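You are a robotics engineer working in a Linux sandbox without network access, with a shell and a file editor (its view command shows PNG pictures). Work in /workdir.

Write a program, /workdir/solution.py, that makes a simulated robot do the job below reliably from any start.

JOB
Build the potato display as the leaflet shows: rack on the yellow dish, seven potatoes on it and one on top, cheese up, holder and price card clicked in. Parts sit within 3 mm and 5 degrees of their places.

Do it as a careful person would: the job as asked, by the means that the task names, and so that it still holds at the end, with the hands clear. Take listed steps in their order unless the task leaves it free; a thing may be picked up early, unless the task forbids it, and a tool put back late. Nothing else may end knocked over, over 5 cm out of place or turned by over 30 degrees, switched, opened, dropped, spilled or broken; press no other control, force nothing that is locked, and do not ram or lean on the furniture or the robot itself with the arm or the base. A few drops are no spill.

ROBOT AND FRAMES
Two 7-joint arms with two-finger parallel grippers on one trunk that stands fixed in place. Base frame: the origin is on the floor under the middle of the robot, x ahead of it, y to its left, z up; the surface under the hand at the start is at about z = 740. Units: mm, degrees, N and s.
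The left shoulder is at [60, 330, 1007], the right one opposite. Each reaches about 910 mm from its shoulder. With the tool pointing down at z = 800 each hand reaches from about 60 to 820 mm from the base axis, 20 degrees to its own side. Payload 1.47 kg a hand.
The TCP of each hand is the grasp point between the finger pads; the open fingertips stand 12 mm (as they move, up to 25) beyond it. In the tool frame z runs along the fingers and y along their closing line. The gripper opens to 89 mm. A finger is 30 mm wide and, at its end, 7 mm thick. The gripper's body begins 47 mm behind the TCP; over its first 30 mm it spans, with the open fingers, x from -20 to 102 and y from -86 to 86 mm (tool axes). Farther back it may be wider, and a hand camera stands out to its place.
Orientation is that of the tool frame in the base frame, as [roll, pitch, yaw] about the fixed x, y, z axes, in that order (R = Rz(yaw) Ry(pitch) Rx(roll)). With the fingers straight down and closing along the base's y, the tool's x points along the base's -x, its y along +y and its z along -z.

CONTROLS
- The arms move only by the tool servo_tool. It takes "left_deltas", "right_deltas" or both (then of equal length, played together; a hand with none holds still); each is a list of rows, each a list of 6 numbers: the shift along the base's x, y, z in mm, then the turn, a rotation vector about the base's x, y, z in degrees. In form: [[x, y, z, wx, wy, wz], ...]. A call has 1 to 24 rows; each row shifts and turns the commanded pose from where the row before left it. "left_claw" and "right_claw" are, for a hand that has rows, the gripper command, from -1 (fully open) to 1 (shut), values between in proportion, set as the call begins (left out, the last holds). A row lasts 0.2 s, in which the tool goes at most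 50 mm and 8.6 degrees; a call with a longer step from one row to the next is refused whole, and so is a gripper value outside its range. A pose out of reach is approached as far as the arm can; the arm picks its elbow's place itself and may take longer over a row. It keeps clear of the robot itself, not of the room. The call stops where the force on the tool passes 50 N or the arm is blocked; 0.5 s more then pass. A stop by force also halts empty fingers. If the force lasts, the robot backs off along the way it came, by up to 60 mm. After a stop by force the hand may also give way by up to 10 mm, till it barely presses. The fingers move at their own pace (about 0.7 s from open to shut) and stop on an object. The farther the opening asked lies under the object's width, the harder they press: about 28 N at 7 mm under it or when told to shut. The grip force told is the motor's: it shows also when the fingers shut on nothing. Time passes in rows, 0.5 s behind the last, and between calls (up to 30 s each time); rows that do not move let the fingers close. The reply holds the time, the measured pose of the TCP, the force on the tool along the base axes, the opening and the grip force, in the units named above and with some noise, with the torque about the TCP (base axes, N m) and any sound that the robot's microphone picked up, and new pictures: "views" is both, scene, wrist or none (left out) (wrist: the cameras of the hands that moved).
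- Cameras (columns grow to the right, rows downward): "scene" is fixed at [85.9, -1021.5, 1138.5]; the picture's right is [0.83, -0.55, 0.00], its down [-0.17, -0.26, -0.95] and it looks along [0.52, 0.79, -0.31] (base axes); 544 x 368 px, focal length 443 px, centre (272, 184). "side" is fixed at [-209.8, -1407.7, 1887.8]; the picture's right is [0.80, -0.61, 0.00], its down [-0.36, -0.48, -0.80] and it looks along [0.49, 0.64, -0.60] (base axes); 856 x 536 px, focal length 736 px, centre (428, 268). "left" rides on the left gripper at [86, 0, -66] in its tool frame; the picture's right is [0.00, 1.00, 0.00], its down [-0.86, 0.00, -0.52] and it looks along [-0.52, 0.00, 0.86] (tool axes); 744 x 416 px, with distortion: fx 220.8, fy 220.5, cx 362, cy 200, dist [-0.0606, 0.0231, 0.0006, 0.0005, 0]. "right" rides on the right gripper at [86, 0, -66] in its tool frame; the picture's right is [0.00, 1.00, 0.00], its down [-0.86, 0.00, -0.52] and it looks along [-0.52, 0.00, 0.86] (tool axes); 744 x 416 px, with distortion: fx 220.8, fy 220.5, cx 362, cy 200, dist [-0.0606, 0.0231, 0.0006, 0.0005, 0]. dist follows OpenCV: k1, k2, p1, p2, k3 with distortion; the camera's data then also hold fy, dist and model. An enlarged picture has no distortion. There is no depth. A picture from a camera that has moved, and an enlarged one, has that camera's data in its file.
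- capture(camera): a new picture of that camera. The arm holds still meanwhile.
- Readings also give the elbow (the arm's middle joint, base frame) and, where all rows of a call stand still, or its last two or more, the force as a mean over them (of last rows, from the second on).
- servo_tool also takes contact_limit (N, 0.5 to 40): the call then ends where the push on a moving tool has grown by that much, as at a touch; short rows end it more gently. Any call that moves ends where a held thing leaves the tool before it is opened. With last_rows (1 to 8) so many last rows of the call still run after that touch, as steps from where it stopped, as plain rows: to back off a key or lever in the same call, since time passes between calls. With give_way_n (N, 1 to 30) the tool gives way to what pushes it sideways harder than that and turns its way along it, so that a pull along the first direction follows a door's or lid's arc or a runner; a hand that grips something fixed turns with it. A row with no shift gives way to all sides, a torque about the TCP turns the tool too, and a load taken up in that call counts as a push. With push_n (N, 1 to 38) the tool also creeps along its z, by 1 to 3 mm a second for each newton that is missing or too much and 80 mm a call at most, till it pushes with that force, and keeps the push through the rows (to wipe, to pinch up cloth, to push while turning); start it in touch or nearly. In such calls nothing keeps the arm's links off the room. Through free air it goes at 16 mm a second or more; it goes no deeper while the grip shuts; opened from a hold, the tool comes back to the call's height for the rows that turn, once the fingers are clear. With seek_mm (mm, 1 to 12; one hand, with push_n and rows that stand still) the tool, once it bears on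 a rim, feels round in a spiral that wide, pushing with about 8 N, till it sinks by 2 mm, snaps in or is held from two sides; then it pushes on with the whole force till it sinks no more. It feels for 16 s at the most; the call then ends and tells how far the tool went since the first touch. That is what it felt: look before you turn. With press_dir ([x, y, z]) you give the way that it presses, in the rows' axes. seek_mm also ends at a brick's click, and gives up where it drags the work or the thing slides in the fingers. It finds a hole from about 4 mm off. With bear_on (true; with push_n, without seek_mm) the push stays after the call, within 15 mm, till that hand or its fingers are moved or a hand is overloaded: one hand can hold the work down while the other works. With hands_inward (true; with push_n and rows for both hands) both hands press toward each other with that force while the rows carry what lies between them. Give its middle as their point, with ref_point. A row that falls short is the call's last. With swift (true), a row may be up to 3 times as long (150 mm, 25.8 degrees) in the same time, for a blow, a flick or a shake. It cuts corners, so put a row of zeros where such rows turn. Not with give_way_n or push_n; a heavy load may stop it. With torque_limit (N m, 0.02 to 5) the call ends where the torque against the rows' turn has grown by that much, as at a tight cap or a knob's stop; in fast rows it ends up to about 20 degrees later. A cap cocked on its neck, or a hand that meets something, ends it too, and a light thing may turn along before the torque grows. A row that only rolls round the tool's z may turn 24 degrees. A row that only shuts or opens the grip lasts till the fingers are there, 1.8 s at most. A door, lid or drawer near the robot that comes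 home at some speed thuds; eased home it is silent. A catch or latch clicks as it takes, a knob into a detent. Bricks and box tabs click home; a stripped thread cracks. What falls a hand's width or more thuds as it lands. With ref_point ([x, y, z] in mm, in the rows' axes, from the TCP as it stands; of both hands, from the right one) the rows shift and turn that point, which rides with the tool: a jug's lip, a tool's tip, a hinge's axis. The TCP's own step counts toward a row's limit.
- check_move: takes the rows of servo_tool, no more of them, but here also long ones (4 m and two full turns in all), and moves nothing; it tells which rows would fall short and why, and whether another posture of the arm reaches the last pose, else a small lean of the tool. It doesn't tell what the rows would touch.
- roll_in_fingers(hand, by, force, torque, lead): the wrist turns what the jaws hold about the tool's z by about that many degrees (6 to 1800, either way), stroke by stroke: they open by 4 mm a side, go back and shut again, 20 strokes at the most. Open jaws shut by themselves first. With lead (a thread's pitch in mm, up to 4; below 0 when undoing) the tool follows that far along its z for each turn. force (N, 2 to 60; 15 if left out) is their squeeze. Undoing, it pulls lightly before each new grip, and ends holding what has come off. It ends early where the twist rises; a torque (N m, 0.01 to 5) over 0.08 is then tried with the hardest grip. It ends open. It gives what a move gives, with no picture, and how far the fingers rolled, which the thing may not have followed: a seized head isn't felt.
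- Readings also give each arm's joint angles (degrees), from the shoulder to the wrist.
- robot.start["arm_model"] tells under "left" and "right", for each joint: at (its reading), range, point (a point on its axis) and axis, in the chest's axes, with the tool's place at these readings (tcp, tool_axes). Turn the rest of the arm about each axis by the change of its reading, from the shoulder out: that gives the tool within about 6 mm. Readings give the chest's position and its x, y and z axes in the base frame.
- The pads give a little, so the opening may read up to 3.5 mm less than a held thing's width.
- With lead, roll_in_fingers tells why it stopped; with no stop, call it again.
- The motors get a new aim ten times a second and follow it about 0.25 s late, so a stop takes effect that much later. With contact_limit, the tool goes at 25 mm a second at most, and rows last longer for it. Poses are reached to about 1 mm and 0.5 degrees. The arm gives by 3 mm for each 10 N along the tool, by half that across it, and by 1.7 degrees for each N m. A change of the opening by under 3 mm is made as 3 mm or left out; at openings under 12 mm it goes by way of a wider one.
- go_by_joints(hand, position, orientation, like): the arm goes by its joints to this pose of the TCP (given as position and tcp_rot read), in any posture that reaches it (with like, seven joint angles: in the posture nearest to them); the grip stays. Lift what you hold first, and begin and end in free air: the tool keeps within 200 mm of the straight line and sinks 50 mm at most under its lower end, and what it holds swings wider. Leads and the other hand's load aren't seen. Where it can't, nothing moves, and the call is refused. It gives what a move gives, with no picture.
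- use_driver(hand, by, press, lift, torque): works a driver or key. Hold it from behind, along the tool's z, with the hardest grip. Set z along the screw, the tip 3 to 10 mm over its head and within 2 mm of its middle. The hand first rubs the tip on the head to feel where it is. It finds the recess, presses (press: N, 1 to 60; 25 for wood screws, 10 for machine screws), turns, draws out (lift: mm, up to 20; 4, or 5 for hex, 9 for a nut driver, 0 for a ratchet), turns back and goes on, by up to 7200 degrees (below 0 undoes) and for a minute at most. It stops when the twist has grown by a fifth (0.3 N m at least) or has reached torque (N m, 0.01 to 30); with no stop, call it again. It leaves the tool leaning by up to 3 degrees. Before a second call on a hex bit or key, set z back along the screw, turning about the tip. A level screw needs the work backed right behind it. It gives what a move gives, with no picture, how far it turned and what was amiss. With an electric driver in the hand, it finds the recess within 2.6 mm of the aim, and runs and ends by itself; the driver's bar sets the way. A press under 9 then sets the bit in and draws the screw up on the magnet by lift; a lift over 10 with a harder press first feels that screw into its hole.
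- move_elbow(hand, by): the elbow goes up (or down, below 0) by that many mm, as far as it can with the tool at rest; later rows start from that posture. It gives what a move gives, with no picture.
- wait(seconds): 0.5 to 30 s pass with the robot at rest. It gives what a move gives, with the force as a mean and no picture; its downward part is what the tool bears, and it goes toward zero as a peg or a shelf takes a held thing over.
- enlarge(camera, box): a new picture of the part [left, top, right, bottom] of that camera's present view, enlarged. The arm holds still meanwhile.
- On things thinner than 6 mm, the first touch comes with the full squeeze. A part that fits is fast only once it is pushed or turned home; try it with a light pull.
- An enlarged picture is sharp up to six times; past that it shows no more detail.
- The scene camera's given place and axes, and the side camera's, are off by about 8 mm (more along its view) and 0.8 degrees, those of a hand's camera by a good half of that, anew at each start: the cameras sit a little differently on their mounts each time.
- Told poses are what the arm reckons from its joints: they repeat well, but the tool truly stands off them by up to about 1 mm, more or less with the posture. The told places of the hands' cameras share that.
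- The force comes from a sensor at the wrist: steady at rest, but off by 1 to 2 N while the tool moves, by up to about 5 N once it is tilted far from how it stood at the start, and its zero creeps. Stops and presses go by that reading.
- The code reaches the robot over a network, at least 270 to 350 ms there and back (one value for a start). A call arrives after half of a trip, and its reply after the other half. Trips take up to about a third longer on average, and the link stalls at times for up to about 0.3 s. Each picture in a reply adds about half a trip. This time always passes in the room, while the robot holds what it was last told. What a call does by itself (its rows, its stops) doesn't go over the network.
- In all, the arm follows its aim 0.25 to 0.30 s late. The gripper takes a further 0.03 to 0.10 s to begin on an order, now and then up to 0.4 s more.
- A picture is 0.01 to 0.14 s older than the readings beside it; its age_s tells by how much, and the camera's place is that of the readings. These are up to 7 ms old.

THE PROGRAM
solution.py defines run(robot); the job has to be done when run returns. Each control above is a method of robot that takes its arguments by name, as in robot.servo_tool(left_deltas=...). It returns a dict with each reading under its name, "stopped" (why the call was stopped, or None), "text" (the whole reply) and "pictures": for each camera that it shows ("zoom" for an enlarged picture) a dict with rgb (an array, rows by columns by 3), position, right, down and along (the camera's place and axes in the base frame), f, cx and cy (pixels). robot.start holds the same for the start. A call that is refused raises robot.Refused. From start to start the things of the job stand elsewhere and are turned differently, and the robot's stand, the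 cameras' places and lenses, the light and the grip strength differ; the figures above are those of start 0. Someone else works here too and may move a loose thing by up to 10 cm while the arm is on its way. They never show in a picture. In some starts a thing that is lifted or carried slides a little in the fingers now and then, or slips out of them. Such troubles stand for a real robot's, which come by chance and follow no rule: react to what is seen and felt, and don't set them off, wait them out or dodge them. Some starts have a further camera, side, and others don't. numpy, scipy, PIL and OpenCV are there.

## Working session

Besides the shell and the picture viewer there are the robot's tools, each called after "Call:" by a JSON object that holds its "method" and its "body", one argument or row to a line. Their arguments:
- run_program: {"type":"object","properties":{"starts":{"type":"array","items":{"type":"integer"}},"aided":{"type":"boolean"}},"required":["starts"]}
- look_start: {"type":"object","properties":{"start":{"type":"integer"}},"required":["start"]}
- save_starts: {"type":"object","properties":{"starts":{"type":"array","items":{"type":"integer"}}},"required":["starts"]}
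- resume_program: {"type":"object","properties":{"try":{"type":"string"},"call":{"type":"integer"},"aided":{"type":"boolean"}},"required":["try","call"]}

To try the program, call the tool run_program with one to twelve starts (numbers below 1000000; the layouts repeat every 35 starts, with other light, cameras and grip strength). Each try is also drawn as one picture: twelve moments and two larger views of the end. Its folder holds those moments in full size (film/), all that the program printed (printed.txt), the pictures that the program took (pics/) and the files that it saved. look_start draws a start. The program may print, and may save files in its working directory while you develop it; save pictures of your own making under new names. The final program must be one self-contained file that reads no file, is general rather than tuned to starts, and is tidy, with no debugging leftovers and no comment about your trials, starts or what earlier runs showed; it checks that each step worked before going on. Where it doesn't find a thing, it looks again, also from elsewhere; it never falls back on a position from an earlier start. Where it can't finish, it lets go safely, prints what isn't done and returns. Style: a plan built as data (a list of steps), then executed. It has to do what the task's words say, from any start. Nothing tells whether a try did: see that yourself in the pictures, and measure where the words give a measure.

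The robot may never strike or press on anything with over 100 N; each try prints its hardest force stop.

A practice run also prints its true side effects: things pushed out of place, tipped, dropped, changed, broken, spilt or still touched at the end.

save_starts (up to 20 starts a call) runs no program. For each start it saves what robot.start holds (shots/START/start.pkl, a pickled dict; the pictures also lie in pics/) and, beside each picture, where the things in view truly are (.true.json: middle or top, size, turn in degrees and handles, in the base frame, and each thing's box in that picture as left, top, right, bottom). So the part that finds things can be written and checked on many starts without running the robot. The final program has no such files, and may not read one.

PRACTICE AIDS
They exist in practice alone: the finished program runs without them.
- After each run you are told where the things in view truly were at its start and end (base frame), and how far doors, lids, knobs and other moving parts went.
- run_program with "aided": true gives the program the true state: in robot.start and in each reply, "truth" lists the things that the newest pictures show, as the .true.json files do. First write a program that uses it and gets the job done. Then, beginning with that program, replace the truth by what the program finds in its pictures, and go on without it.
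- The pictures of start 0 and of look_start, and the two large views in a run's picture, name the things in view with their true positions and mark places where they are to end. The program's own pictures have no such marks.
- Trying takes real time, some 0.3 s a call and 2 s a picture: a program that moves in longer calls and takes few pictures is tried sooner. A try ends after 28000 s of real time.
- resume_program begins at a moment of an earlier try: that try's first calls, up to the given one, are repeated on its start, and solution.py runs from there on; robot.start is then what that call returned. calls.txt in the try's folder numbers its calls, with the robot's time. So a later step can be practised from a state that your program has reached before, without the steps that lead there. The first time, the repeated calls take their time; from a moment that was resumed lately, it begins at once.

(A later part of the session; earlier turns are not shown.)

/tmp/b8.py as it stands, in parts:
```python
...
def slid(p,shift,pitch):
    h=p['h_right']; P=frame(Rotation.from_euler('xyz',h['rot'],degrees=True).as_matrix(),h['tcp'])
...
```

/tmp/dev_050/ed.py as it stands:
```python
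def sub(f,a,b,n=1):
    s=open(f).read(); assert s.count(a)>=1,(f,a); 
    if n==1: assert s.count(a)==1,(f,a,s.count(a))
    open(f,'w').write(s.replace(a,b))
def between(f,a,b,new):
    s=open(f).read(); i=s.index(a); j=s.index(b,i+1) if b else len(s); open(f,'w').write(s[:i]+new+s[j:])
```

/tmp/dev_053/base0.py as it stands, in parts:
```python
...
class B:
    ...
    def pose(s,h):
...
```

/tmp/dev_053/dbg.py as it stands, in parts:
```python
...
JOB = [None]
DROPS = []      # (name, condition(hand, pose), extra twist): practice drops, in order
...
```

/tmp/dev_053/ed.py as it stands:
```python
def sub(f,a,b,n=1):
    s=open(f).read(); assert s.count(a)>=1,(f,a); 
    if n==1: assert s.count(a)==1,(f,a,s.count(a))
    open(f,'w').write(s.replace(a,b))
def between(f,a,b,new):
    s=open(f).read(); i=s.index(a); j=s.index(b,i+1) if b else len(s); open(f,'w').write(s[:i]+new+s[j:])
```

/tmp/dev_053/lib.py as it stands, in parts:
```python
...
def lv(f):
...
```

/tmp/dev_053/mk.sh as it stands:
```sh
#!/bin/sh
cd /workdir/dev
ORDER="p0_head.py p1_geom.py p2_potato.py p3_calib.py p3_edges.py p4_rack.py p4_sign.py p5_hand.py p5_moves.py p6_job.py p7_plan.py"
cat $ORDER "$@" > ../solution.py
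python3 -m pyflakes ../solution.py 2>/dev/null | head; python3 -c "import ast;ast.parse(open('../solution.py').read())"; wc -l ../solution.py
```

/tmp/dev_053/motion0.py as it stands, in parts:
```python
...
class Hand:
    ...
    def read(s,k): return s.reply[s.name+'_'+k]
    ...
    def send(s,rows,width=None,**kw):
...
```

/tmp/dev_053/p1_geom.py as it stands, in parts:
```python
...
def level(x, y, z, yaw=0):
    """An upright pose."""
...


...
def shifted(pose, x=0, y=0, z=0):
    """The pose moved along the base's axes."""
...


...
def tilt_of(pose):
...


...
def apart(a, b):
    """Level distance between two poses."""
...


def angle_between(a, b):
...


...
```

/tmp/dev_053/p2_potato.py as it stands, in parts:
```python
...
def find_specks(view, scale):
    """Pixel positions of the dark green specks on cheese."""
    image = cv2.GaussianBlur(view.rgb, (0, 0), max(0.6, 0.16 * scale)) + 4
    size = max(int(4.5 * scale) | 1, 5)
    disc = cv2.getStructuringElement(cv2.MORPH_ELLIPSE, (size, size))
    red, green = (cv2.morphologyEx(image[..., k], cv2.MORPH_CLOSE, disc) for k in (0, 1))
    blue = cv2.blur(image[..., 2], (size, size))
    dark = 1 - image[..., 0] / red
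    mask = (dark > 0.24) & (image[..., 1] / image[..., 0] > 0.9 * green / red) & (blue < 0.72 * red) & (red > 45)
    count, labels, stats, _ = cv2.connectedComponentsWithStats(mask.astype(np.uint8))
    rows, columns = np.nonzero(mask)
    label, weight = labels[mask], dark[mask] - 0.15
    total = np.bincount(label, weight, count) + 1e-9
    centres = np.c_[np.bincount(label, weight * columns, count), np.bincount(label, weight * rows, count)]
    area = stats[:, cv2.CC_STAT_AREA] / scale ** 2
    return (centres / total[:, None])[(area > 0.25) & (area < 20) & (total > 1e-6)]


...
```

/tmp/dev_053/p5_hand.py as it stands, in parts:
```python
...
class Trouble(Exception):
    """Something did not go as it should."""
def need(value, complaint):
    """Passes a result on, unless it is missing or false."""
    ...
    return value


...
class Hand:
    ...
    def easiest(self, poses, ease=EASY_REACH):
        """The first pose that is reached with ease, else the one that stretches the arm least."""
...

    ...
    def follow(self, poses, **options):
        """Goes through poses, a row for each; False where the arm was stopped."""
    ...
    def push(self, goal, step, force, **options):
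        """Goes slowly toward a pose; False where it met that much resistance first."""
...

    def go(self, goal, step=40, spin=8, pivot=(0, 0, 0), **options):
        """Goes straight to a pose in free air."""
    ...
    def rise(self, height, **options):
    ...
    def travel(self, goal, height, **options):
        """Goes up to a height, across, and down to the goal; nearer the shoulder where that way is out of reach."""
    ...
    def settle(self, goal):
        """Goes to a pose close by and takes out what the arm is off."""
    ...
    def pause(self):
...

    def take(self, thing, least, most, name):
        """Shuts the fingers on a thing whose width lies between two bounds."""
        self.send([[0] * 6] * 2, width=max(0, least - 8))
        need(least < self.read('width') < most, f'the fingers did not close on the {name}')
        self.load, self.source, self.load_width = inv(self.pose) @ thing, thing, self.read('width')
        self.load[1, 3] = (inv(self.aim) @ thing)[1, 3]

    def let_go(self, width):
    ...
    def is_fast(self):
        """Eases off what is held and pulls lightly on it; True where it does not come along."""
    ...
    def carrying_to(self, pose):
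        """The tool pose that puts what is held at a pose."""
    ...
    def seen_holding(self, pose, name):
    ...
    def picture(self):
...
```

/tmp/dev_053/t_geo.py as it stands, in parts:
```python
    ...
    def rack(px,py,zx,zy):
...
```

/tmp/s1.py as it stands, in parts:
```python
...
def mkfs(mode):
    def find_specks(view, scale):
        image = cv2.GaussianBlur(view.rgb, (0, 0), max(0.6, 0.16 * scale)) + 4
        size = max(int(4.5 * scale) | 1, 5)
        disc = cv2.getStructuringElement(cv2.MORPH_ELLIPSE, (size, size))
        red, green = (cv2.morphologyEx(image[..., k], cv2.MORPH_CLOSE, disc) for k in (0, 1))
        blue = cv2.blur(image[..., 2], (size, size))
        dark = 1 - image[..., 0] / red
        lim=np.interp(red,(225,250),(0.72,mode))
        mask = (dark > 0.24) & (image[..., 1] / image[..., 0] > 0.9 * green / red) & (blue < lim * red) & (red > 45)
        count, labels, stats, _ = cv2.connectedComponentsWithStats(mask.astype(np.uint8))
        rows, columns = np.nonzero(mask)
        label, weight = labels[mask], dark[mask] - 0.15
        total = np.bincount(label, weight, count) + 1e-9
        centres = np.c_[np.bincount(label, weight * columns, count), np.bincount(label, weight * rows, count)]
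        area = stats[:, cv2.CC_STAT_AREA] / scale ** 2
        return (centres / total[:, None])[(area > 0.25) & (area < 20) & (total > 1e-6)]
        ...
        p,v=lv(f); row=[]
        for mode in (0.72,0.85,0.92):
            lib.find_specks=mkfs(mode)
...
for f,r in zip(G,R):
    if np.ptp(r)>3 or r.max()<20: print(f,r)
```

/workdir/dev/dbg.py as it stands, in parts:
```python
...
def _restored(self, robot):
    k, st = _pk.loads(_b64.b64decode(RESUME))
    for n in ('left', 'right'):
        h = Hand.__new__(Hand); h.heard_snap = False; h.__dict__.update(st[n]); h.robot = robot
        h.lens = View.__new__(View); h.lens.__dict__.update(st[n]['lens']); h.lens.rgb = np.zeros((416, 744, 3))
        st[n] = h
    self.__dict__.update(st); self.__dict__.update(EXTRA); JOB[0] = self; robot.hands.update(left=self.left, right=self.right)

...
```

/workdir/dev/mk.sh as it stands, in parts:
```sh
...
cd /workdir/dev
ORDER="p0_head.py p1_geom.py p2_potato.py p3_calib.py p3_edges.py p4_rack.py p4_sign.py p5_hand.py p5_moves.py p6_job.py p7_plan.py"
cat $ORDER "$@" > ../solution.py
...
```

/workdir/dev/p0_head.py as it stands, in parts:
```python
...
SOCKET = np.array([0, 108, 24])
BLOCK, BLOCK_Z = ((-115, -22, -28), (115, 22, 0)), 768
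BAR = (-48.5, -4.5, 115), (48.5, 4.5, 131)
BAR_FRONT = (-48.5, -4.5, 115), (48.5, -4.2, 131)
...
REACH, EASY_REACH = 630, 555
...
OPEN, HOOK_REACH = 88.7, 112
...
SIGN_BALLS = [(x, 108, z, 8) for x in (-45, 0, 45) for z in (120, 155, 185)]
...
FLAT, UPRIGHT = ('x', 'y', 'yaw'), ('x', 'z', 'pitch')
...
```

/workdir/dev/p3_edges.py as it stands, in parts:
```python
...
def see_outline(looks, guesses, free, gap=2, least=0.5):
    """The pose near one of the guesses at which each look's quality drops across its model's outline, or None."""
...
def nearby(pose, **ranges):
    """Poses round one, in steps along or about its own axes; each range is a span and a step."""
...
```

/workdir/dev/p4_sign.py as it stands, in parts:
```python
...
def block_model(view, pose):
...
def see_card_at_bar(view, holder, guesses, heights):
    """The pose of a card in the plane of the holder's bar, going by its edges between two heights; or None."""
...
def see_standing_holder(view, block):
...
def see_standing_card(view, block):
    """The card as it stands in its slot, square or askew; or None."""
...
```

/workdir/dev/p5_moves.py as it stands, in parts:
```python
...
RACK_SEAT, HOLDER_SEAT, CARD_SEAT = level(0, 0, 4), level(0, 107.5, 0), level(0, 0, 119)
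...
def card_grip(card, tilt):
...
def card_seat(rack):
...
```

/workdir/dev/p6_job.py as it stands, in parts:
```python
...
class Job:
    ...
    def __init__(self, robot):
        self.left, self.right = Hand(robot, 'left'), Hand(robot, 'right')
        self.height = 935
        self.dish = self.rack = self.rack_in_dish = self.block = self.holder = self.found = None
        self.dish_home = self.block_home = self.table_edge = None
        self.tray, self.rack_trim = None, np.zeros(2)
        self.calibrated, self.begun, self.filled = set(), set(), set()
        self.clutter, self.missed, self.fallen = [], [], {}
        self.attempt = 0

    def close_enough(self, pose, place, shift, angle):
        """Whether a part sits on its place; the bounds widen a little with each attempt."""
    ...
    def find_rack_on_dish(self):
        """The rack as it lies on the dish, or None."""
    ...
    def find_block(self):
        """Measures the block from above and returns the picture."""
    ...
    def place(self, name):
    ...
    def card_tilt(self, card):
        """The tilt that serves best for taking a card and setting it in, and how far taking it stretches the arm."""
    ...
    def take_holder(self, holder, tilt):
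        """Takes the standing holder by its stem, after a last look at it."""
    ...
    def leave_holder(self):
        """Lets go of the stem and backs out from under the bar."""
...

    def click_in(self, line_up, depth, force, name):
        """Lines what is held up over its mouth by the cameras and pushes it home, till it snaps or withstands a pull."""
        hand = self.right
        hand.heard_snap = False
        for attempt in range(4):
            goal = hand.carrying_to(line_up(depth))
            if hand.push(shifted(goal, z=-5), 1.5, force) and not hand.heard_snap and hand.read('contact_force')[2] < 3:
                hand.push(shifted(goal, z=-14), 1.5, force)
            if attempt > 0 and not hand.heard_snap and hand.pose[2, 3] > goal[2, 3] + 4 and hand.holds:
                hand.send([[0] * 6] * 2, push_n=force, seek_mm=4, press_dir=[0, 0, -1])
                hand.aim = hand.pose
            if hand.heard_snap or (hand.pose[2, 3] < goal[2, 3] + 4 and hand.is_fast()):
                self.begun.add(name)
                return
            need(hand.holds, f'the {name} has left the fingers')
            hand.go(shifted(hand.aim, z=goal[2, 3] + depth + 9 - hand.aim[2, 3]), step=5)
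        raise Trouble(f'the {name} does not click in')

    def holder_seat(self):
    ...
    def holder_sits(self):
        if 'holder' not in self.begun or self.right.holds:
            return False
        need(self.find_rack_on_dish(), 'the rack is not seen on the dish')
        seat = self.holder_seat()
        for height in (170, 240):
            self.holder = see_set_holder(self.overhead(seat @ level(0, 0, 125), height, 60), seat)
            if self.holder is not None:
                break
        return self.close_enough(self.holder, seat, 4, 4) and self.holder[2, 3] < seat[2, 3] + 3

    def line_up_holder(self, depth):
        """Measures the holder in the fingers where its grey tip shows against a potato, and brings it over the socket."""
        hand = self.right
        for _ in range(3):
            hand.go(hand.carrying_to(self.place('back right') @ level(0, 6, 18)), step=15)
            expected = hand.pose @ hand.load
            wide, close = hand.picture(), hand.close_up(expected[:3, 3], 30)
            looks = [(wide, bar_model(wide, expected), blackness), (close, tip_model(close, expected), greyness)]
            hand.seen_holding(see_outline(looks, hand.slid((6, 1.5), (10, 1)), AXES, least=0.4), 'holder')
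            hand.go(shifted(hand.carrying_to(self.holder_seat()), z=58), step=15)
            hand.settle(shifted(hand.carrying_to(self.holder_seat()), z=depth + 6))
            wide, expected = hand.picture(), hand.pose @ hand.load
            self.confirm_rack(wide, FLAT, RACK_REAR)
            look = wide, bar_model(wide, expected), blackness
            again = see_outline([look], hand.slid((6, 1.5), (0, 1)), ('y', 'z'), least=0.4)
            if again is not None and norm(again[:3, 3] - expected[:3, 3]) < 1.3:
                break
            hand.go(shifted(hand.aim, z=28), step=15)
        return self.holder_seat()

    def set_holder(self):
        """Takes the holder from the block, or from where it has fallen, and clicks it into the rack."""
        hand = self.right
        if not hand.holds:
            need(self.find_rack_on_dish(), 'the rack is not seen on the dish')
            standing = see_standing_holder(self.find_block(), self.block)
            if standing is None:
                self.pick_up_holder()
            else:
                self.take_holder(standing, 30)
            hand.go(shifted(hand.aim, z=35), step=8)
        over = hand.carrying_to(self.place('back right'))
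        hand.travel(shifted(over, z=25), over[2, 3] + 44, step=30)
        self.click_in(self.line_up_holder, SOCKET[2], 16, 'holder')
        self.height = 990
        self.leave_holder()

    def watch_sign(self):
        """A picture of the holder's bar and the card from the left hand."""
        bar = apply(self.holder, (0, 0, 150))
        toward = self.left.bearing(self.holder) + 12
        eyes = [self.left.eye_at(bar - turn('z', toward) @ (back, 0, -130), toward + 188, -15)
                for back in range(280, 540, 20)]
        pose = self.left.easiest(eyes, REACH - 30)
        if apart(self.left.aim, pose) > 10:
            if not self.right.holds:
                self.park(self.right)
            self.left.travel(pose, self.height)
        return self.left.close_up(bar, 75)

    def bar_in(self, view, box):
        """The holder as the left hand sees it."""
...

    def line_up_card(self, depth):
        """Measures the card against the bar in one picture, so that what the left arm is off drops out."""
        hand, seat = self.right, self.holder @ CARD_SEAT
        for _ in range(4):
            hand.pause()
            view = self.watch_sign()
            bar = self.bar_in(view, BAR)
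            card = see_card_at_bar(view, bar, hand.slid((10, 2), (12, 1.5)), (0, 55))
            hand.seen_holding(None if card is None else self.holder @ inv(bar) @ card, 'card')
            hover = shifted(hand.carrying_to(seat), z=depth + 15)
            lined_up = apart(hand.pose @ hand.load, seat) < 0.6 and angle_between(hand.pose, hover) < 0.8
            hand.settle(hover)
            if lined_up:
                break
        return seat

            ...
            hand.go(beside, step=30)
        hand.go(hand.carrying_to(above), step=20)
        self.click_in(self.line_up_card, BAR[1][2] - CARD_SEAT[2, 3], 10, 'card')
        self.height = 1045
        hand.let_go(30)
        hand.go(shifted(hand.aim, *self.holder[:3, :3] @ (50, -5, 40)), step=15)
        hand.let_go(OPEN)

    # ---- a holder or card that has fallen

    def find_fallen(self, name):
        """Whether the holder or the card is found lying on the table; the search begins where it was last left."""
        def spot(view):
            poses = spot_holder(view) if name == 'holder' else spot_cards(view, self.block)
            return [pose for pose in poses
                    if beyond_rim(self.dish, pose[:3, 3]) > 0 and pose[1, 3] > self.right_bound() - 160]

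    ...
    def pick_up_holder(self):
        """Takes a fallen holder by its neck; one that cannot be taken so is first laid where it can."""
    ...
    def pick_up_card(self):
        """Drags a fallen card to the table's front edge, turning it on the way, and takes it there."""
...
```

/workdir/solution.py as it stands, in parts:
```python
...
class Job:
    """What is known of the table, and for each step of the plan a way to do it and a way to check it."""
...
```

View /tmp/g.png

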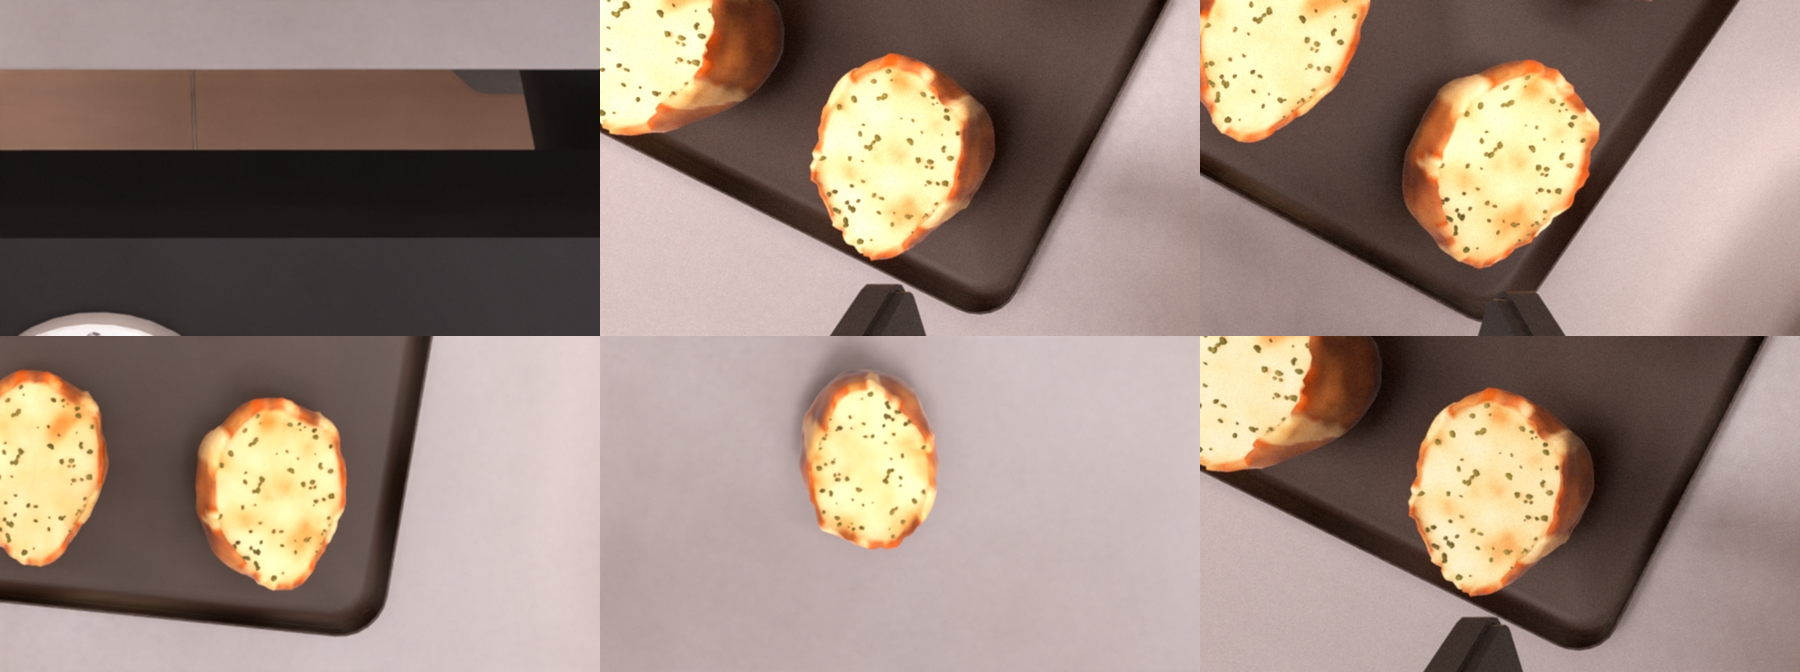

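```bash
cd /workdir/dev; cat > /tmp/s2.py <<'EOF'
from lib import *
r='../runs/055_start128/'
for n in ('013_calibrate_rz','015_calibrate_rz','018_calibrate_lz','020_calibrate_rz','059_fetchpotato_lz','../055_start153/044_fetchpotato_lz'):
    p,view=lv(r+n+'.json'); scale=3.6
    image = cv2.GaussianBlur(view.rgb, (0, 0), max(0.6, 0.16 * scale)) + 4
    size = max(int(4.5 * scale) | 1, 5)
    disc = cv2.getStructuringElement(cv2.MORPH_ELLIPSE, (size, size))
    red, green = (cv2.morphologyEx(image[..., k], cv2.MORPH_CLOSE, disc) for k in (0, 1))
    blue = cv2.blur(image[..., 2], (size, size))
    dark = 1 - image[..., 0] / red
    m=(dark>0.3)&(red>200)&(green>170)
    print(n,m.sum(),'red',np.median(red[m]),'green',np.median(green[m]),'b/r',np.percentile((blue/red)[m],[10,50,90]),'g/r rel',np.percentile((image[...,1]/image[...,0]*red/green)[m],[10,50,90]))
EOF
./py /tmp/s2.py; sed -i 's/lim=np.interp(red,(225,250),(0.72,mode))/lim=np.interp(red,(240,258),(0.72,0.85)) if mode<0.9 else 0.72/; s/> 0.9 \* green \/ red/> np.interp(red,(240,258),(0.9,mode)) * green \/ red/; s/for mode in (0.72,0.85,0.92)/for mode in (0.9,0.82,0.76)/' /tmp/s1.py; timeout 500 ./py /tmp/s1.py
```

```text
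013_calibrate_rz 1443 red 258.93832 green 248.88039 b/r [0.4  0.59 0.71] g/r rel [0.68 0.85 0.9 ]
015_calibrate_rz 1230 red 258.9914 green 246.21667 b/r [0.49 0.59 0.67] g/r rel [0.85 0.89 1.  ]
018_calibrate_lz 1138 red 258.99957 green 236.928 b/r [0.49 0.56 0.63] g/r rel [0.88 0.93 1.  ]
020_calibrate_rz 1586 red 258.86392 green 233.61307 b/r [0.5  0.58 0.66] g/r rel [0.9  0.94 0.98]
059_fetchpotato_lz 465 red 258.99988 green 248.77779 b/r [0.48 0.61 0.68] g/r rel [0.86 0.9  1.  ]
../055_start153/044_fetchpotato_lz 1816 red 258.9931 green 242.43015 b/r [0.39 0.55 0.65] g/r rel [0.85 0.9  1.03]
292 [36.98 37.76 37.77] [2 0 0] [9 0 0]
../runs/053_start63/077_potatosits_rz.json [21 38 38]
../runs/055_start127/005_calibrate_lz.json [25 37 37]
../runs/055_start127/007_calibrate_lz.json [26 38 38]
../runs/055_start128/006_calibrate_lz.json [21 37 37]
../runs/055_start128/013_calibrate_rz.json [ 0 32 34]
../runs/055_start128/015_calibrate_rz.json [ 0 35 35]
../runs/055_start128/018_calibrate_lz.json [21 35 35]
../runs/055_start128/059_fetchpotato_lz.json [17 35 35]
../runs/055_start128/066_fetchpotato_lz.json [28 36 36]
../runs/055_start128/084_fetchpotato_lz.json [27 37 37]
../runs/055_start151/103_potatosits_rz.json [21 38 38]
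../runs/055_start153/005_calibrate_lz.json [32 37 37]
../runs/055_start153/044_fetchpotato_lz.json [18 38 38]
```

```bash
cd /workdir/dev; sed -i 's/lim=np.interp.*/lim=0.72; fac={0:np.interp(red,(240,258),(0.9,0.78)),1:0.8,2:np.interp(red,(225,255),(0.87,0.75))}[mode]/; s/> np.interp(red,(240,258),(0.9,mode)) \*/> fac */; s/for mode in (0.9,0.82,0.76)/for mode in (0,1,2)/; s/np.ptp(r)>3 or r.max()<20/np.ptp(r)>2 or r.min()<30/; s/05\[35\]/05[0-5]/' /tmp/s1.py; timeout 570 ./py /tmp/s1.py
```

```text
305 [37.72 37.72 37.72] [0 0 0] [0 0 0]
```

```bash
cd /workdir/dev; python3 - <<'EOF'
from ed import sub
sub('p2_potato.py','''    dark = 1 - image[..., 0] / red
    mask = (dark > 0.24) & (image[..., 1] / image[..., 0] > 0.9 * green / red) & (blue < 0.72 * red) & (red > 45)''','''    dark, greenish = 1 - image[..., 0] / red, np.interp(red, (240, 258), (0.9, 0.78)) * green / red
    mask = (dark > 0.24) & (image[..., 1] / image[..., 0] > greenish) & (blue < 0.72 * red) & (red > 45)''')
sub('p2_potato.py','"""Pixel positions of the dark green specks on cheese."""','"""Pixel positions of the dark green specks on cheese; overexposed cheese looks greener than it is."""')
EOF
python3 rep.py 055 | cut -c1-220 | head -120; ./py near.py 055 | cut -c1-200 | head -40
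```

```text
== 055_start55 acts 19 worst off 1.1 mm 0.4 deg real 777 s
   TROUBLE #248 ['setpotato', 'fetchpotato', 'takepotato'] the potato is not where it was
   TROUBLE #780 ['setcard'] the card is not to be seen
   ! #789 cardsits 1204s l [520.6, 114.1, 1061.8] [6.6, 30.4, -0.4] 86.8 [31, 3, -4, 98, -4, 76, -101] left hand out of reach, approached as far as the arm can: row 20 (row 20: the arm would me
   ! #790 cardsits 1205s l [520.8, 114.3, 1061.9] [5.4, 30.7, -0.2] 86.8 [31, 3, -4, 98, -4, 76, -102] left hand out of reach, approached as far as the arm can: row 1 (row 1: the arm would meet
   TROUBLE #790 ['cardsits'] the left hand has met something
   ! #799 cardsits 1216s l [520.8, 114.3, 1061.9] [5.4, 30.6, -0.3] 86.8 [31, 3, -4, 98, -4, 76, -102] left hand out of reach, approached as far as the arm can: row 1 (row 1: the arm would meet
   TROUBLE #799 ['cardsits'] the left hand has met something
   ! #808 cardsits 1226s l [520.8, 114.3, 1061.9] [5.5, 30.6, -0.2] 86.8 [31, 3, -4, 98, -4, 76, -102] left hand out of reach, approached as far as the arm can: row 1 (row 1: the arm would meet
   TROUBLE #808 ['cardsits'] the left hand has met something
   ! #817 cardsits 1237s l [520.8, 114.3, 1061.9] [5.5, 30.5, -0.3] 86.8 [31, 3, -4, 98, -4, 76, -102] left hand out of reach, approached as far as the arm can: row 1 (row 1: the arm would meet
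== 055_start125 acts 17 worst off 0.6 mm 0.5 deg real 708 s
== 055_start126 acts 17 worst off 1.6 mm 0.8 deg real 618 s
== 055_start127 acts 17 worst off 1.5 mm 1.5 deg real 707 s
   GRIP (713.0 161.5 780.3 yaw -177.9 tilt 35.7) left (0, 10, 86)
== 055_start128 acts 18 worst off 1.8 mm 0.4 deg real 766 s
   TROUBLE #63 ['calibrate'] the potato was not seen from enough sides
   GRIP (690.8 182.1 784.3 yaw 172.4 tilt 35.8) left (0, 10, 86)
   in hand card [0.1, 0.1, 7.3, 0.0, -0.2, -0.0]
   in hand card [0.2, 0.0, 11.2, 0.0, -0.1, -0.0]
   in hand card [-0.6, 0.1, 10.6, 0.0, 0.6, -0.0]
   ! #794 clickin 1219s r [591.8, -174.5, 983.9] [-1.2, 0.2, 1.0] 2.0 [-42, 22, 45, 108, 46, 64, -112] stopped in row 21 (right hand): the force on the tool changed by as much as was asked; the
== 055_start141 acts 19 worst off 1.3 mm 0.4 deg real 863 s
   OFF potatosits [-0.2, -1.6, -0.2, -0.1, 0.1, -3.5] False
   ! #478 setpotato 776s r [536.3, 77.9, 871.5] [-0.2, -0.7, 0.2] 38.9 [27, 37, 18, 83, -12, 62, 47] stopped in row 5 (right hand): the held thing left the tool; the commanded pose is now the m
   TROUBLE #478 ['setpotato'] the right hand was stopped
   GRIP (525.2 21.0 773.2 yaw -15.4 tilt 72.9) right (180, 0, 86)
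   GRIP (526.5 75.2 773.3 yaw -101.8 tilt 73.2) right (0, -10, 86)
== 055_start143 acts 19 worst off 0.9 mm 0.6 deg real 695 s
   OFF potatosits [-1.4, 1.1, -0.2, 0.2, -0.3, 0.1] False
   TROUBLE #591 ['setpotato', 'fetchpotato', 'takepotato'] the potato is not where it was
== 055_start145 acts 19 worst off 1.3 mm 0.5 deg real 767 s
   OFF racksits [-0.7, 0.7, 0.4, -0.0, -0.3, 0.0] False
   TROUBLE #749 ['setcard'] the card is not to be seen
   ! #758 cardsits 1152s l [495.0, 123.1, 1063.1] [0.0, 0.0, 0.1] 88.8 [25, 0, 3, 101, -5, 79, -89] left hand out of reach, approached as far as the arm can: row 17 (row 17: the arm would meet 
   ! #759 cardsits 1153s l [494.9, 123.1, 1063.1] [0.1, 0.0, 0.4] 88.8 [25, 0, 3, 101, -5, 79, -89] left hand out of reach, approached as far as the arm can: row 1 (row 1: the arm would meet th
   ! #762 cardsits 1156s l [494.9, 123.1, 1063.1] [-0.3, 0.2, 0.5] 88.8 [25, 0, 3, 101, -5, 79, -89] left hand out of reach, approached as far as the arm can: row 1 (row 1: the arm would meet t
   ! #765 cardsits 1160s l [494.9, 123.1, 1063.1] [-0.2, -0.1, 0.3] 88.8 [25, 0, 3, 101, -5, 79, -89] left hand out of reach, approached as far as the arm can: row 1 (row 1: the arm would meet 
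   TROUBLE #767 ['cardsits'] the left hand cannot get to where it should
   ! #776 cardsits 1172s l [494.9, 123.1, 1063.1] [-0.2, 0.4, 0.5] 88.8 [25, 0, 3, 101, -5, 79, -89] left hand out of reach, approached as far as the arm can: row 1 (row 1: the arm would meet t
   ! #779 cardsits 1176s l [494.9, 123.1, 1063.1] [-0.4, 0.3, 0.2] 88.8 [25, 0, 3, 101, -5, 79, -89] left hand out of reach, approached as far as the arm can: row 1 (row 1: the arm would meet t
   ! #782 cardsits 1179s l [494.9, 123.1, 1063.1] [-0.2, 0.2, 0.3] 88.8 [25, 0, 3, 101, -5, 79, -89] left hand out of reach, approached as far as the arm can: row 1 (row 1: the arm would meet t
== 055_start147 acts 18 worst off 1.8 mm 0.6 deg real 720 s
   OFF racksits [0.2, 1.1, 0.2, 0.1, -0.4, 0.1] False
== 055_start149 acts 17 worst off 1.3 mm 0.5 deg real 723 s
== 055_start151 acts 18 worst off 1.1 mm 0.8 deg real 769 s
   OFF racksits [-1.3, 0.3, -0.1, -0.2, -0.0, -0.0] False
== 055_start153 acts 20 worst off 1.1 mm 0.7 deg real 776 s
   in hand potato [1.6, 0.8, -1.5, -3.5, 1.6, -4.0]
   TROUBLE #314 ['setpotato', 'fetchpotato', 'takepotato'] the potato is not where it was
   OFF potatosits [0.9, 0.1, -0.2, -0.7, 0.1, 3.7] False
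   GRIP (599.7 91.4 782.4 yaw 7.3 tilt 0.5) right (90, 0, 82)
   ! #603 moveaside 920s l [608.8, 161.1, 859.0] [0.2, 0.0, -0.3] 38.9 [3, 27, 16, 100, -9, 54, 22] stopped in row 4 (left hand): the held thing left the tool; the commanded pose is now the mea
   TROUBLE #603 ['setpotato', 'fetchpotato', 'moveaside'] the left hand was stopped
   GRIP (604.6 169.7 781.3 yaw -8.6 tilt 38.7) left (0, -10, 86)
055_start55 {'fing': (46, 853, 'returnblock', 'r'), 'body': (38, 855, 'returnblock', 'r'), 'wrist': (69, 856, 'returnblock', 'r')}
055_start125 {'fing': (37, 716, 'findblock', 'r'), 'body': (37, 721, 'returnblock', 'r'), 'wrist': (72, 723, 'returnblock', 'r')}
055_start126 {'fing': (33, 633, 'findblock', 'r'), 'body': (60, 632, 'findblock', 'r'), 'wrist': (139, 642, 'returnblock', 'r')}
055_start127 {'fing': (38, 729, 'findblock', 'r'), 'body': (57, 729, 'findblock', 'r'), 'wrist': (194, 735, 'returnblock', 'r')}
055_start128 {'fing': (27, 803, 'findblock', 'r'), 'body': (39, 795, 'setcard', 'r'), 'wrist': (48, 809, 'returnblock', 'r')}
055_start141 {'fing': (43, 871, 'findblock', 'r'), 'body': (66, 871, 'findblock', 'r'), 'wrist': (159, 878, 'returnblock', 'r')}
055_start143 {'fing': (42, 740, 'findblock', 'r'), 'body': (60, 740, 'findblock', 'r'), 'wrist': (141, 746, 'returnblock', 'r')}
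055_start145 {'fing': (48, 853, 'findblock', 'r'), 'body': (79, 725, 'setcard', 'r'), 'wrist': (229, 724, 'setcard', 'r')}
055_start147 {'fing': (39, 761, 'findblock', 'r'), 'body': (49, 769, 'returnblock', 'r'), 'wrist': (94, 770, 'returnblock', 'r')}
055_start149 {'fing': (41, 750, 'findblock', 'r'), 'body': (59, 750, 'findblock', 'r'), 'wrist': (204, 743, 'setcard', 'r')}
055_start151 {'fing': (41, 818, 'findblock', 'r'), 'body': (64, 818, 'findblock', 'r'), 'wrist': (234, 818, 'findblock', 'r')}
055_start153 {'fing': (39, 839, 'findblock', 'r'), 'body': (61, 839, 'findblock', 'r'), 'wrist': (181, 846, 'returnblock', 'r')}
```

```bash
cd /workdir/dev; cp -r /workdir/dev /tmp/dev_056; grep -n "self.height\b *=\|self.height =\|card_seat\|'holder' \(not \)\?in\|'card' \(not \)\?in\|holder_seat" p[0-9]*.py; cat res.sh; ls ../runs/055_start125/state_* | tr '\n' ' '
```

```text
p5_moves.py:56:def card_seat(rack):
p6_job.py:10:        self.height = 935
p6_job.py:246:        seat = shifted(card_seat(rack), z=22)
p6_job.py:474:        return placed(self.rack, RACK_BALLS + potatoes + (SIGN_BALLS if 'holder' in self.begun else []))
p6_job.py:579:    def holder_seat(self):
p6_job.py:583:        if 'holder' not in self.begun or self.right.holds:
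p6_job.py:586:        seat = self.holder_seat()
p6_job.py:602:            hand.go(shifted(hand.carrying_to(self.holder_seat()), z=58), step=15)
p6_job.py:603:            hand.settle(shifted(hand.carrying_to(self.holder_seat()), z=depth + 6))
p6_job.py:611:        return self.holder_seat()
p6_job.py:627:        self.height = 990
p6_job.py:666:        if 'card' not in self.begun or self.right.holds:
p6_job.py:706:        self.height = 1045
#!/bin/sh
# res.sh RUN STEP : debug build that resumes from a saved state
cd /workdir/dev; f=$(ls ../runs/$1/state_$2_*.pkl); echo $f
./mk.sh dbg.py; echo "RESUME = '$(base64 -w0 $f)'" >> ../solution.py
../runs/055_start125/state_00_call0.pkl ../runs/055_start125/state_01_call5.pkl ../runs/055_start125/state_02_call32.pkl ../runs/055_start125/state_03_call61.pkl ../runs/055_start125/state_04_call68.pkl ../runs/055_start125/state_05_call104.pkl ../runs/055_start125/state_06_call124.pkl ../runs/055_start125/state_07_call164.pkl ../runs/055_start125/state_08_call204.pkl ../runs/055_start125/state_09_call268.pkl ../runs/055_start125/state_10_call335.pkl ../runs/055_start125/state_11_call402.pkl ../runs/055_start125/state_12_call468.pkl ../runs/055_start125/state_13_call534.pkl ../runs/055_start125/state_14_call539.pkl ../runs/055_start125/state_15_call544.pkl ../runs/055_start125/state_16_call549.pkl ../runs/055_start125/state_17_call554.pkl ../runs/055_start125/state_18_call559.pkl ../runs/055_start125/state_19_call564.pkl ../runs/055_start125/state_20_call629.pkl ../runs/055_start125/state_21_call632.pkl ../runs/055_start125/state_22_call673.pkl ../runs/055_start125/state_23_call712.pkl ../runs/055_start125/state_24_call728.pkl ../runs/055_start125/state_25_call728.pkl 
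```

```bash
cd /workdir/dev; python3 - <<'EOF'
from ed import sub, between
f='p6_job.py'
sub('p5_moves.py','''def card_seat(rack):
    return rack @ HOLDER_SEAT @ CARD_SEAT


''','')
sub(f,'seat = shifted(card_seat(rack), z=22)','seat = shifted(rack @ HOLDER_SEAT @ CARD_SEAT, z=22)')
sub(f,"self.calibrated, self.begun, self.filled = set(), set(), set()","self.calibrated, self.begun, self.filled, self.clicked = set(), set(), set(), set()")
sub(f,"self.dish = self.rack = self.rack_in_dish = self.block = self.holder = self.found = None","self.dish = self.rack = self.rack_in_dish = self.block = self.holder = self.card = self.found = None")
sub(f,"(SIGN_BALLS if 'holder' in self.begun else [])","([] if self.holder is None else SIGN_BALLS)")
between(f,'    def click_in(self','    def holder_seat(self','''    def click_in(self, name, seat, line_up, depth, force):
        """Pushes what is held home, till it snaps or withstands a pull; above its mouth it is first lined up."""
        hand = self.right
        hand.heard_snap = False
        self.begun.add(name)
        for attempt in range(4):
            if (hand.aim @ hand.load)[2, 3] > seat()[2, 3] + depth:
                line_up(depth)
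            goal = hand.carrying_to(seat())
            for deeper in (5, 14):
                if hand.heard_snap or not hand.push(shifted(goal, z=-deeper), 1.5, force):
                    break
                if hand.read('contact_force')[2] > 3:
                    break
            if attempt > 0 and not hand.heard_snap and hand.pose[2, 3] > goal[2, 3] + 4 and hand.holds:
                hand.send([[0] * 6] * 2, push_n=force, seek_mm=4, press_dir=[0, 0, -1])
                hand.aim = hand.pose
            if hand.heard_snap or (hand.pose[2, 3] < goal[2, 3] + 4 and hand.is_fast()):
                self.clicked.add(name)
                return
            need(hand.holds, f'the {name} has left the fingers')
            hand.go(shifted(hand.aim, z=goal[2, 3] + depth + 9 - hand.aim[2, 3]), step=5)
        raise Trouble(f'the {name} does not click in')

''')
sub(f,"return self.close_enough(self.holder, seat, 4, 4) and self.holder[2, 3] < seat[2, 3] + 3",
      "return 'holder' in self.clicked and self.close_enough(self.holder, seat, 4, 4) and self.holder[2, 3] < seat[2, 3] + 3")
sub(f,"""            hand.go(shifted(hand.aim, z=28), step=15)
        return self.holder_seat()
""","""            hand.go(shifted(hand.aim, z=28), step=15)
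""")
between(f,'    def set_holder(self','    def watch_sign(self','''    def bring_holder(self):
        """Takes the holder from the block, or from where it has fallen, and carries it over the rack."""
        hand = self.right
        if not hand.holds:
            need(self.find_rack_on_dish(), 'the rack is not seen on the dish')
            standing = see_standing_holder(self.find_block(), self.block)
            if standing is None:
                self.pick_up_holder()
            else:
                self.take_holder(standing, 30)
            hand.go(shifted(hand.aim, z=35), step=8)
        over = hand.carrying_to(self.place('back right'))
        hand.travel(shifted(over, z=25), over[2, 3] + 44, step=30)

    def set_holder(self):
        """Clicks the holder into the rack; one that already stands in the socket is taken there."""
        if self.holder is None or self.right.holds:
            self.bring_holder()
        else:
            self.take_holder(self.holder, 30)
        self.height = 990
        self.click_in('holder', self.holder_seat, self.line_up_holder, SOCKET[2], 16)
        self.leave_holder()

''')
between(f,'    def line_up_card(self','    # ---- a holder or card that has fallen','''    def card_seat(self):
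        return self.holder @ CARD_SEAT

    def line_up_card(self, depth):
        """Measures the card against the bar in one picture, so that what the left arm is off drops out."""
        hand, seat = self.right, self.card_seat()
        for _ in range(4):
            hand.pause()
            view = self.watch_sign()
            bar = self.bar_in(view, BAR)
            card = see_card_at_bar(view, bar, hand.slid((10, 2), (12, 1.5)), (0, 55))
            hand.seen_holding(None if card is None else self.holder @ inv(bar) @ card, 'card')
            hover = shifted(hand.carrying_to(seat), z=depth + 15)
            lined_up = apart(hand.pose @ hand.load, seat) < 0.6 and angle_between(hand.pose, hover) < 0.8
            hand.settle(hover)
            if lined_up:
                break

    def card_sits(self):
        if 'card' not in self.begun or self.right.holds:
            return False
        view, seat = self.watch_sign(), self.card_seat()
        bar = self.bar_in(view, BAR_FRONT)
        card = see_card_at_bar(view, bar, nearby(bar @ CARD_SEAT, x=(4, 2), z=(12, 2), pitch=(6, 3)), (18, 71))
        self.card = None if card is None else self.holder @ inv(bar) @ card
        return 'card' in self.clicked and self.close_enough(self.card, seat, 2.5, 3) and self.card[2, 3] < seat[2, 3] + 3

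    def take_card(self, card):
        """Takes a standing card by its upper edge; if it stands in the block, after a last look at that."""
        hand = self.right
        grip = card_grip(card, self.card_tilt(card)[0])
        hand.travel(shifted(grip, z=35), self.height, width=24)
        if card[2, 3] < BLOCK_Z:
            view = hand.picture()
            edges = block_model(view, self.block)
            look = view, edges[edges[:, 0] < 0], woodiness
            block = see_outline([look], nearby(self.block, x=(9, 3), y=(9, 3)), FLAT, gap=3, least=0.3)
            need(block is not None and apart(block, self.block) < 8, 'the block is not where it was')
        hand.settle(shifted(grip, z=25))
        need(hand.push(grip, 5, 4), 'the fingers met the card on their way down')
        hand.take(card, 0.8, 3.5, 'card')

    def bring_card(self):
        """Takes the card from the block, or from where it has fallen, and carries it over the holder."""
        hand = self.right
        if not hand.holds:
            standing = see_standing_card(self.find_block(), self.block)
            if (standing is None or tilt_of(standing) > 1) and self.find_fallen('card'):
                self.pick_up_card()
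            else:
                self.take_card(need(standing, 'the card is not to be seen'))
                hand.go(shifted(hand.aim, z=45), step=8)
        above = shifted(self.card_seat(), z=30)
        if apart(hand.aim @ hand.load, above) > 60:
            besides = [hand.carrying_to(above @ level(130, -back, 0)) for back in range(0, 121, 30)]
            beside = hand.easiest(besides, REACH - 10)
            hand.rise(beside[2, 3], step=25)
            hand.go(beside, step=30)
        hand.go(hand.carrying_to(above), step=20)

    def set_card(self):
        """Clicks the card into the holder; one that already stands in the slot is taken there."""
        hand = self.right
        if self.card is None or hand.holds:
            self.bring_card()
        else:
            self.take_card(self.card)
        self.height = 1045
        self.click_in('card', self.card_seat, self.line_up_card, BAR[1][2] - CARD_SEAT[2, 3], 10)
        hand.let_go(30)
        hand.go(shifted(hand.aim, *self.holder[:3, :3] @ (50, -5, 40)), step=15)
        hand.let_go(OPEN)

''')
EOF
awk 'length>124' p[0-9]*.py; grep -n "rack_model\|def see_rack" -A3 p4_rack.py | head -30
```

```text
        return 'holder' in self.clicked and self.close_enough(self.holder, seat, 4, 4) and self.holder[2, 3] < seat[2, 3] + 3
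11:def rack_model():
12-    """The middle of each piece of wire between two crossings, the frame's straight parts included."""
13-    wires, cells = (np.arange(20) - 9.5) * PITCH, (np.arange(19) - 9) * PITCH
14-    pieces = [(a, b) for a in wires for b in cells if abs(a) + abs(b) < 18 * PITCH]
--
19:DISH, RACK = dish_model(), rack_model()
20-RACK_REAR = RACK[(RACK[:, 1] > 75) & (np.abs(RACK[:, 0]) > 28)]
21-
22-
--
86:def see_rack(view, guesses, free=AXES, count_cells=True, model=RACK):
87-    """The pose of the rack near one of the guesses, or None."""
88-    wires = wiriness(view, guesses[0][:3, 3])
89-    pose = guesses[np.nansum(grid_contrast(view, wires, guesses, model[::3]), 1).argmax()]
```

```bash
cd /workdir/dev; python3 - <<'EOF'
from ed import sub, between
f='p6_job.py'
between(f,'    def click_in(self','    def holder_seat(self','''    def push_home(self, goal, force, feeling):
        """Pushes what is held down, feeling for its mouth if asked; True where it snaps in or withstands a pull."""
        hand = self.right
        if hand.push(shifted(goal, z=-5), 1.5, force) and not hand.heard_snap and hand.read('contact_force')[2] < 3:
            hand.push(shifted(goal, z=-14), 1.5, force)
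        if feeling and not hand.heard_snap and hand.pose[2, 3] > goal[2, 3] + 4 and hand.holds:
            hand.send([[0] * 6] * 2, push_n=force, seek_mm=4, press_dir=[0, 0, -1])
            hand.aim = hand.pose
        return hand.heard_snap or (hand.pose[2, 3] < goal[2, 3] + 4 and hand.is_fast())

    def click_in(self, name, seat, line_up, depth, force):
        """Clicks what is held into its seat; while it is above the mouth, the cameras line it up first."""
        hand = self.right
        hand.heard_snap = False
        self.begun.add(name)
        for attempt in range(4):
            if (hand.aim @ hand.load)[2, 3] > seat()[2, 3] + depth:
                line_up(depth)
            goal = hand.carrying_to(seat())
            if hand.heard_snap or self.push_home(goal, force, feeling=attempt > 0):
                self.clicked.add(name)
                return
            need(hand.holds, f'the {name} has left the fingers')
            hand.go(shifted(hand.aim, z=goal[2, 3] + depth + 9 - hand.aim[2, 3]), step=5)
        raise Trouble(f'the {name} does not click in')

    def is_home(self, name, pose, seat, shift, angle):
        return name in self.clicked and self.close_enough(pose, seat, shift, angle) and pose[2, 3] < seat[2, 3] + 3

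''')
sub(f,"return 'holder' in self.clicked and self.close_enough(self.holder, seat, 4, 4) and self.holder[2, 3] < seat[2, 3] + 3","return self.is_home('holder', self.holder, seat, 4, 4)")
sub(f,"return 'card' in self.clicked and self.close_enough(self.card, seat, 2.5, 3) and self.card[2, 3] < seat[2, 3] + 3","return self.is_home('card', self.card, self.card_seat(), 2.5, 3)")
sub(f,"view, seat = self.watch_sign(), self.card_seat()","view = self.watch_sign()")
sub(f,"""            hand.pause()
            hand.aim = hand.pose
            if hand.holds:
                with""","""            hand.ease_off()
            if hand.holds:
                with""")
sub('p5_hand.py','''    def take(self, thing''','''    def ease_off(self):
        """Stops aiming beyond where the hand is; an empty one also yields to what pushes it."""
        self.pause()
        self.aim, push = self.pose, np.array(self.read('contact_force'))
        if not self.holds and norm(push) > 10:
            self.follow([shifted(self.aim, *15 * push / norm(push))])

    def take(self, thing''')
EOF
awk 'length>124' p[0-9]*.py; ./mk.sh; python3 /tmp/lint.py
sed -i "s/h = Hand.__new__(Hand); h.heard_snap = False;/self.clicked = set(); self.card = None; h = Hand.__new__(Hand); h.heard_snap = False;/" dbg.py
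./res.sh 055_start125 21; cat >> ../solution.py <<'EOF'
DROPS += [('holder', lambda hand, p: apart(p, JOB[0].holder_seat()) < 1.5 and p[2, 3] < JOB[0].holder_seat()[2, 3] + 27),
          ('card', lambda hand, p: apart(p, JOB[0].card_seat()) < 1.5 and p[2, 3] < JOB[0].card_seat()[2, 3] + 16)]
EOF
```

```text
2162 ../solution.py
once: ['run']
long >130: 0  >120: 17 124
no docstring: ['__init__', 'project', '__init__', '__init__', 'card_sits']
../runs/055_start125/state_21_call632.pkl
2391 ../solution.py
```

```bash
cd /workdir/dev; ./res.sh 055_start125 21; cat >> ../solution.py <<'EOF'
DROPS += [('card', lambda hand, p: apart(p, JOB[0].card_seat()) < 1.5 and p[2, 3] < JOB[0].card_seat()[2, 3] + 16)]
_ph = Job.push_home
def _ph2(self, goal, force, feeling):
    Job.push_home = _ph
    self.right.push(shifted(goal, z=9), 1.5, 4); self.leave_holder(); raise Trouble('practice: let go half-way')
Job.push_home = _ph2
EOF
```

```text
../runs/055_start125/state_21_call632.pkl
2391 ../solution.py
```

Call:
{"method": "resume_program", "body": {
  "try": "runs/055_start125",
  "call": 632,
  "aided": true
}}

```text
start 125: the program ran to its end; ended at 1214 s after 161 calls; force stops 0; side effects: none; picture: runs/056_start125/film.png
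truly, at the start (base frame, mm): square yellow dish middle [615.0, -127.0, 776.0], turned -92.0 degrees; potato rack middle [579.0, -424.0, 765.0], turned 5.0 degrees; cheese potato middle [508.0, 99.0, 764.0], turned -174.0 degrees; cheese potato middle [503.0, 185.0, 764.0], turned 179.0 degrees; cheese potato middle [496.0, 267.0, 764.0], turned 4.0 degrees; cheese potato middle [606.0, 105.0, 764.0], turned -177.0 degrees; cheese potato middle [599.0, 187.0, 764.0], turned -1.0 degrees; cheese potato middle [596.0, 276.0, 764.0], turned -172.0 degrees; cheese potato middle [702.0, 107.0, 764.0], turned 7.0 degrees; cheese potato middle [699.0, 196.0, 764.0], turned -179.0 degrees; card holder middle [900.0, -259.0, 811.0], turned -112.0 degrees; cheese potato price card middle [857.0, -366.0, 781.0], turned -112.0 degrees; uncapped kale pouch middle [557.0, 450.0, 806.0], turned -87.0 degrees; dark baking tray middle [600.0, 189.0, 746.0], turned -87.0 degrees; uncapped kale pouch middle [627.0, 450.0, 806.0], turned -92.0 degrees; uncapped kale pouch middle [697.0, 450.0, 806.0], turned -89.0 degrees
truly, at the end (base frame, mm): square yellow dish middle [615.0, -127.0, 776.0], turned -92.0 degrees; potato rack middle [615.0, -128.0, 820.0], turned -91.0 degrees; cheese potato middle [682.0, -177.0, 835.0], turned -91.0 degrees; cheese potato middle [684.0, -81.0, 835.0], turned -92.0 degrees; cheese potato middle [614.0, -127.0, 835.0], turned -92.0 degrees; cheese potato middle [612.0, -204.0, 835.0], turned -92.0 degrees; cheese potato middle [615.0, -50.0, 835.0], turned -91.0 degrees; cheese potato middle [545.0, -77.0, 835.0], turned -91.0 degrees; cheese potato middle [542.0, -173.0, 835.0], turned -92.0 degrees; cheese potato middle [614.0, -127.0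, 874.0], turned -91.0 degrees; card holder middle [723.0, -131.0, 881.0], turned -92.0 degrees; cheese potato price card middle [723.0, -131.0, 969.0], turned -92.0 degrees; uncapped kale pouch middle [557.0, 450.0, 806.0], turned -87.0 degrees; uncapped carrot pouch middle [557.0, 570.0, 806.0], turned -93.0 degrees; uncapped kale pouch middle [627.0, 450.0, 806.0], turned -92.0 degrees; uncapped carrot pouch middle [627.0, 570.0, 806.0], turned -88.0 degrees
truly, parts that move: pizza box inner wall turns from 90 (shut) to 0 (open) degrees: 0 at the start, 0 to 0 on the way, 0 at the end; pizza box wall top turns from 90 (shut) to 0 (open) degrees: -0 at the start, -0 to -0 on the way, -0 at the end; pizza box front wall turns from 90 (shut) to 0 (open) degrees: -0 at the start, -0 to -0 on the way, -0 at the end
holder clicked in: practice: let go half-way
price card clicked in: the card has left the fingers
The potato display is built.
```

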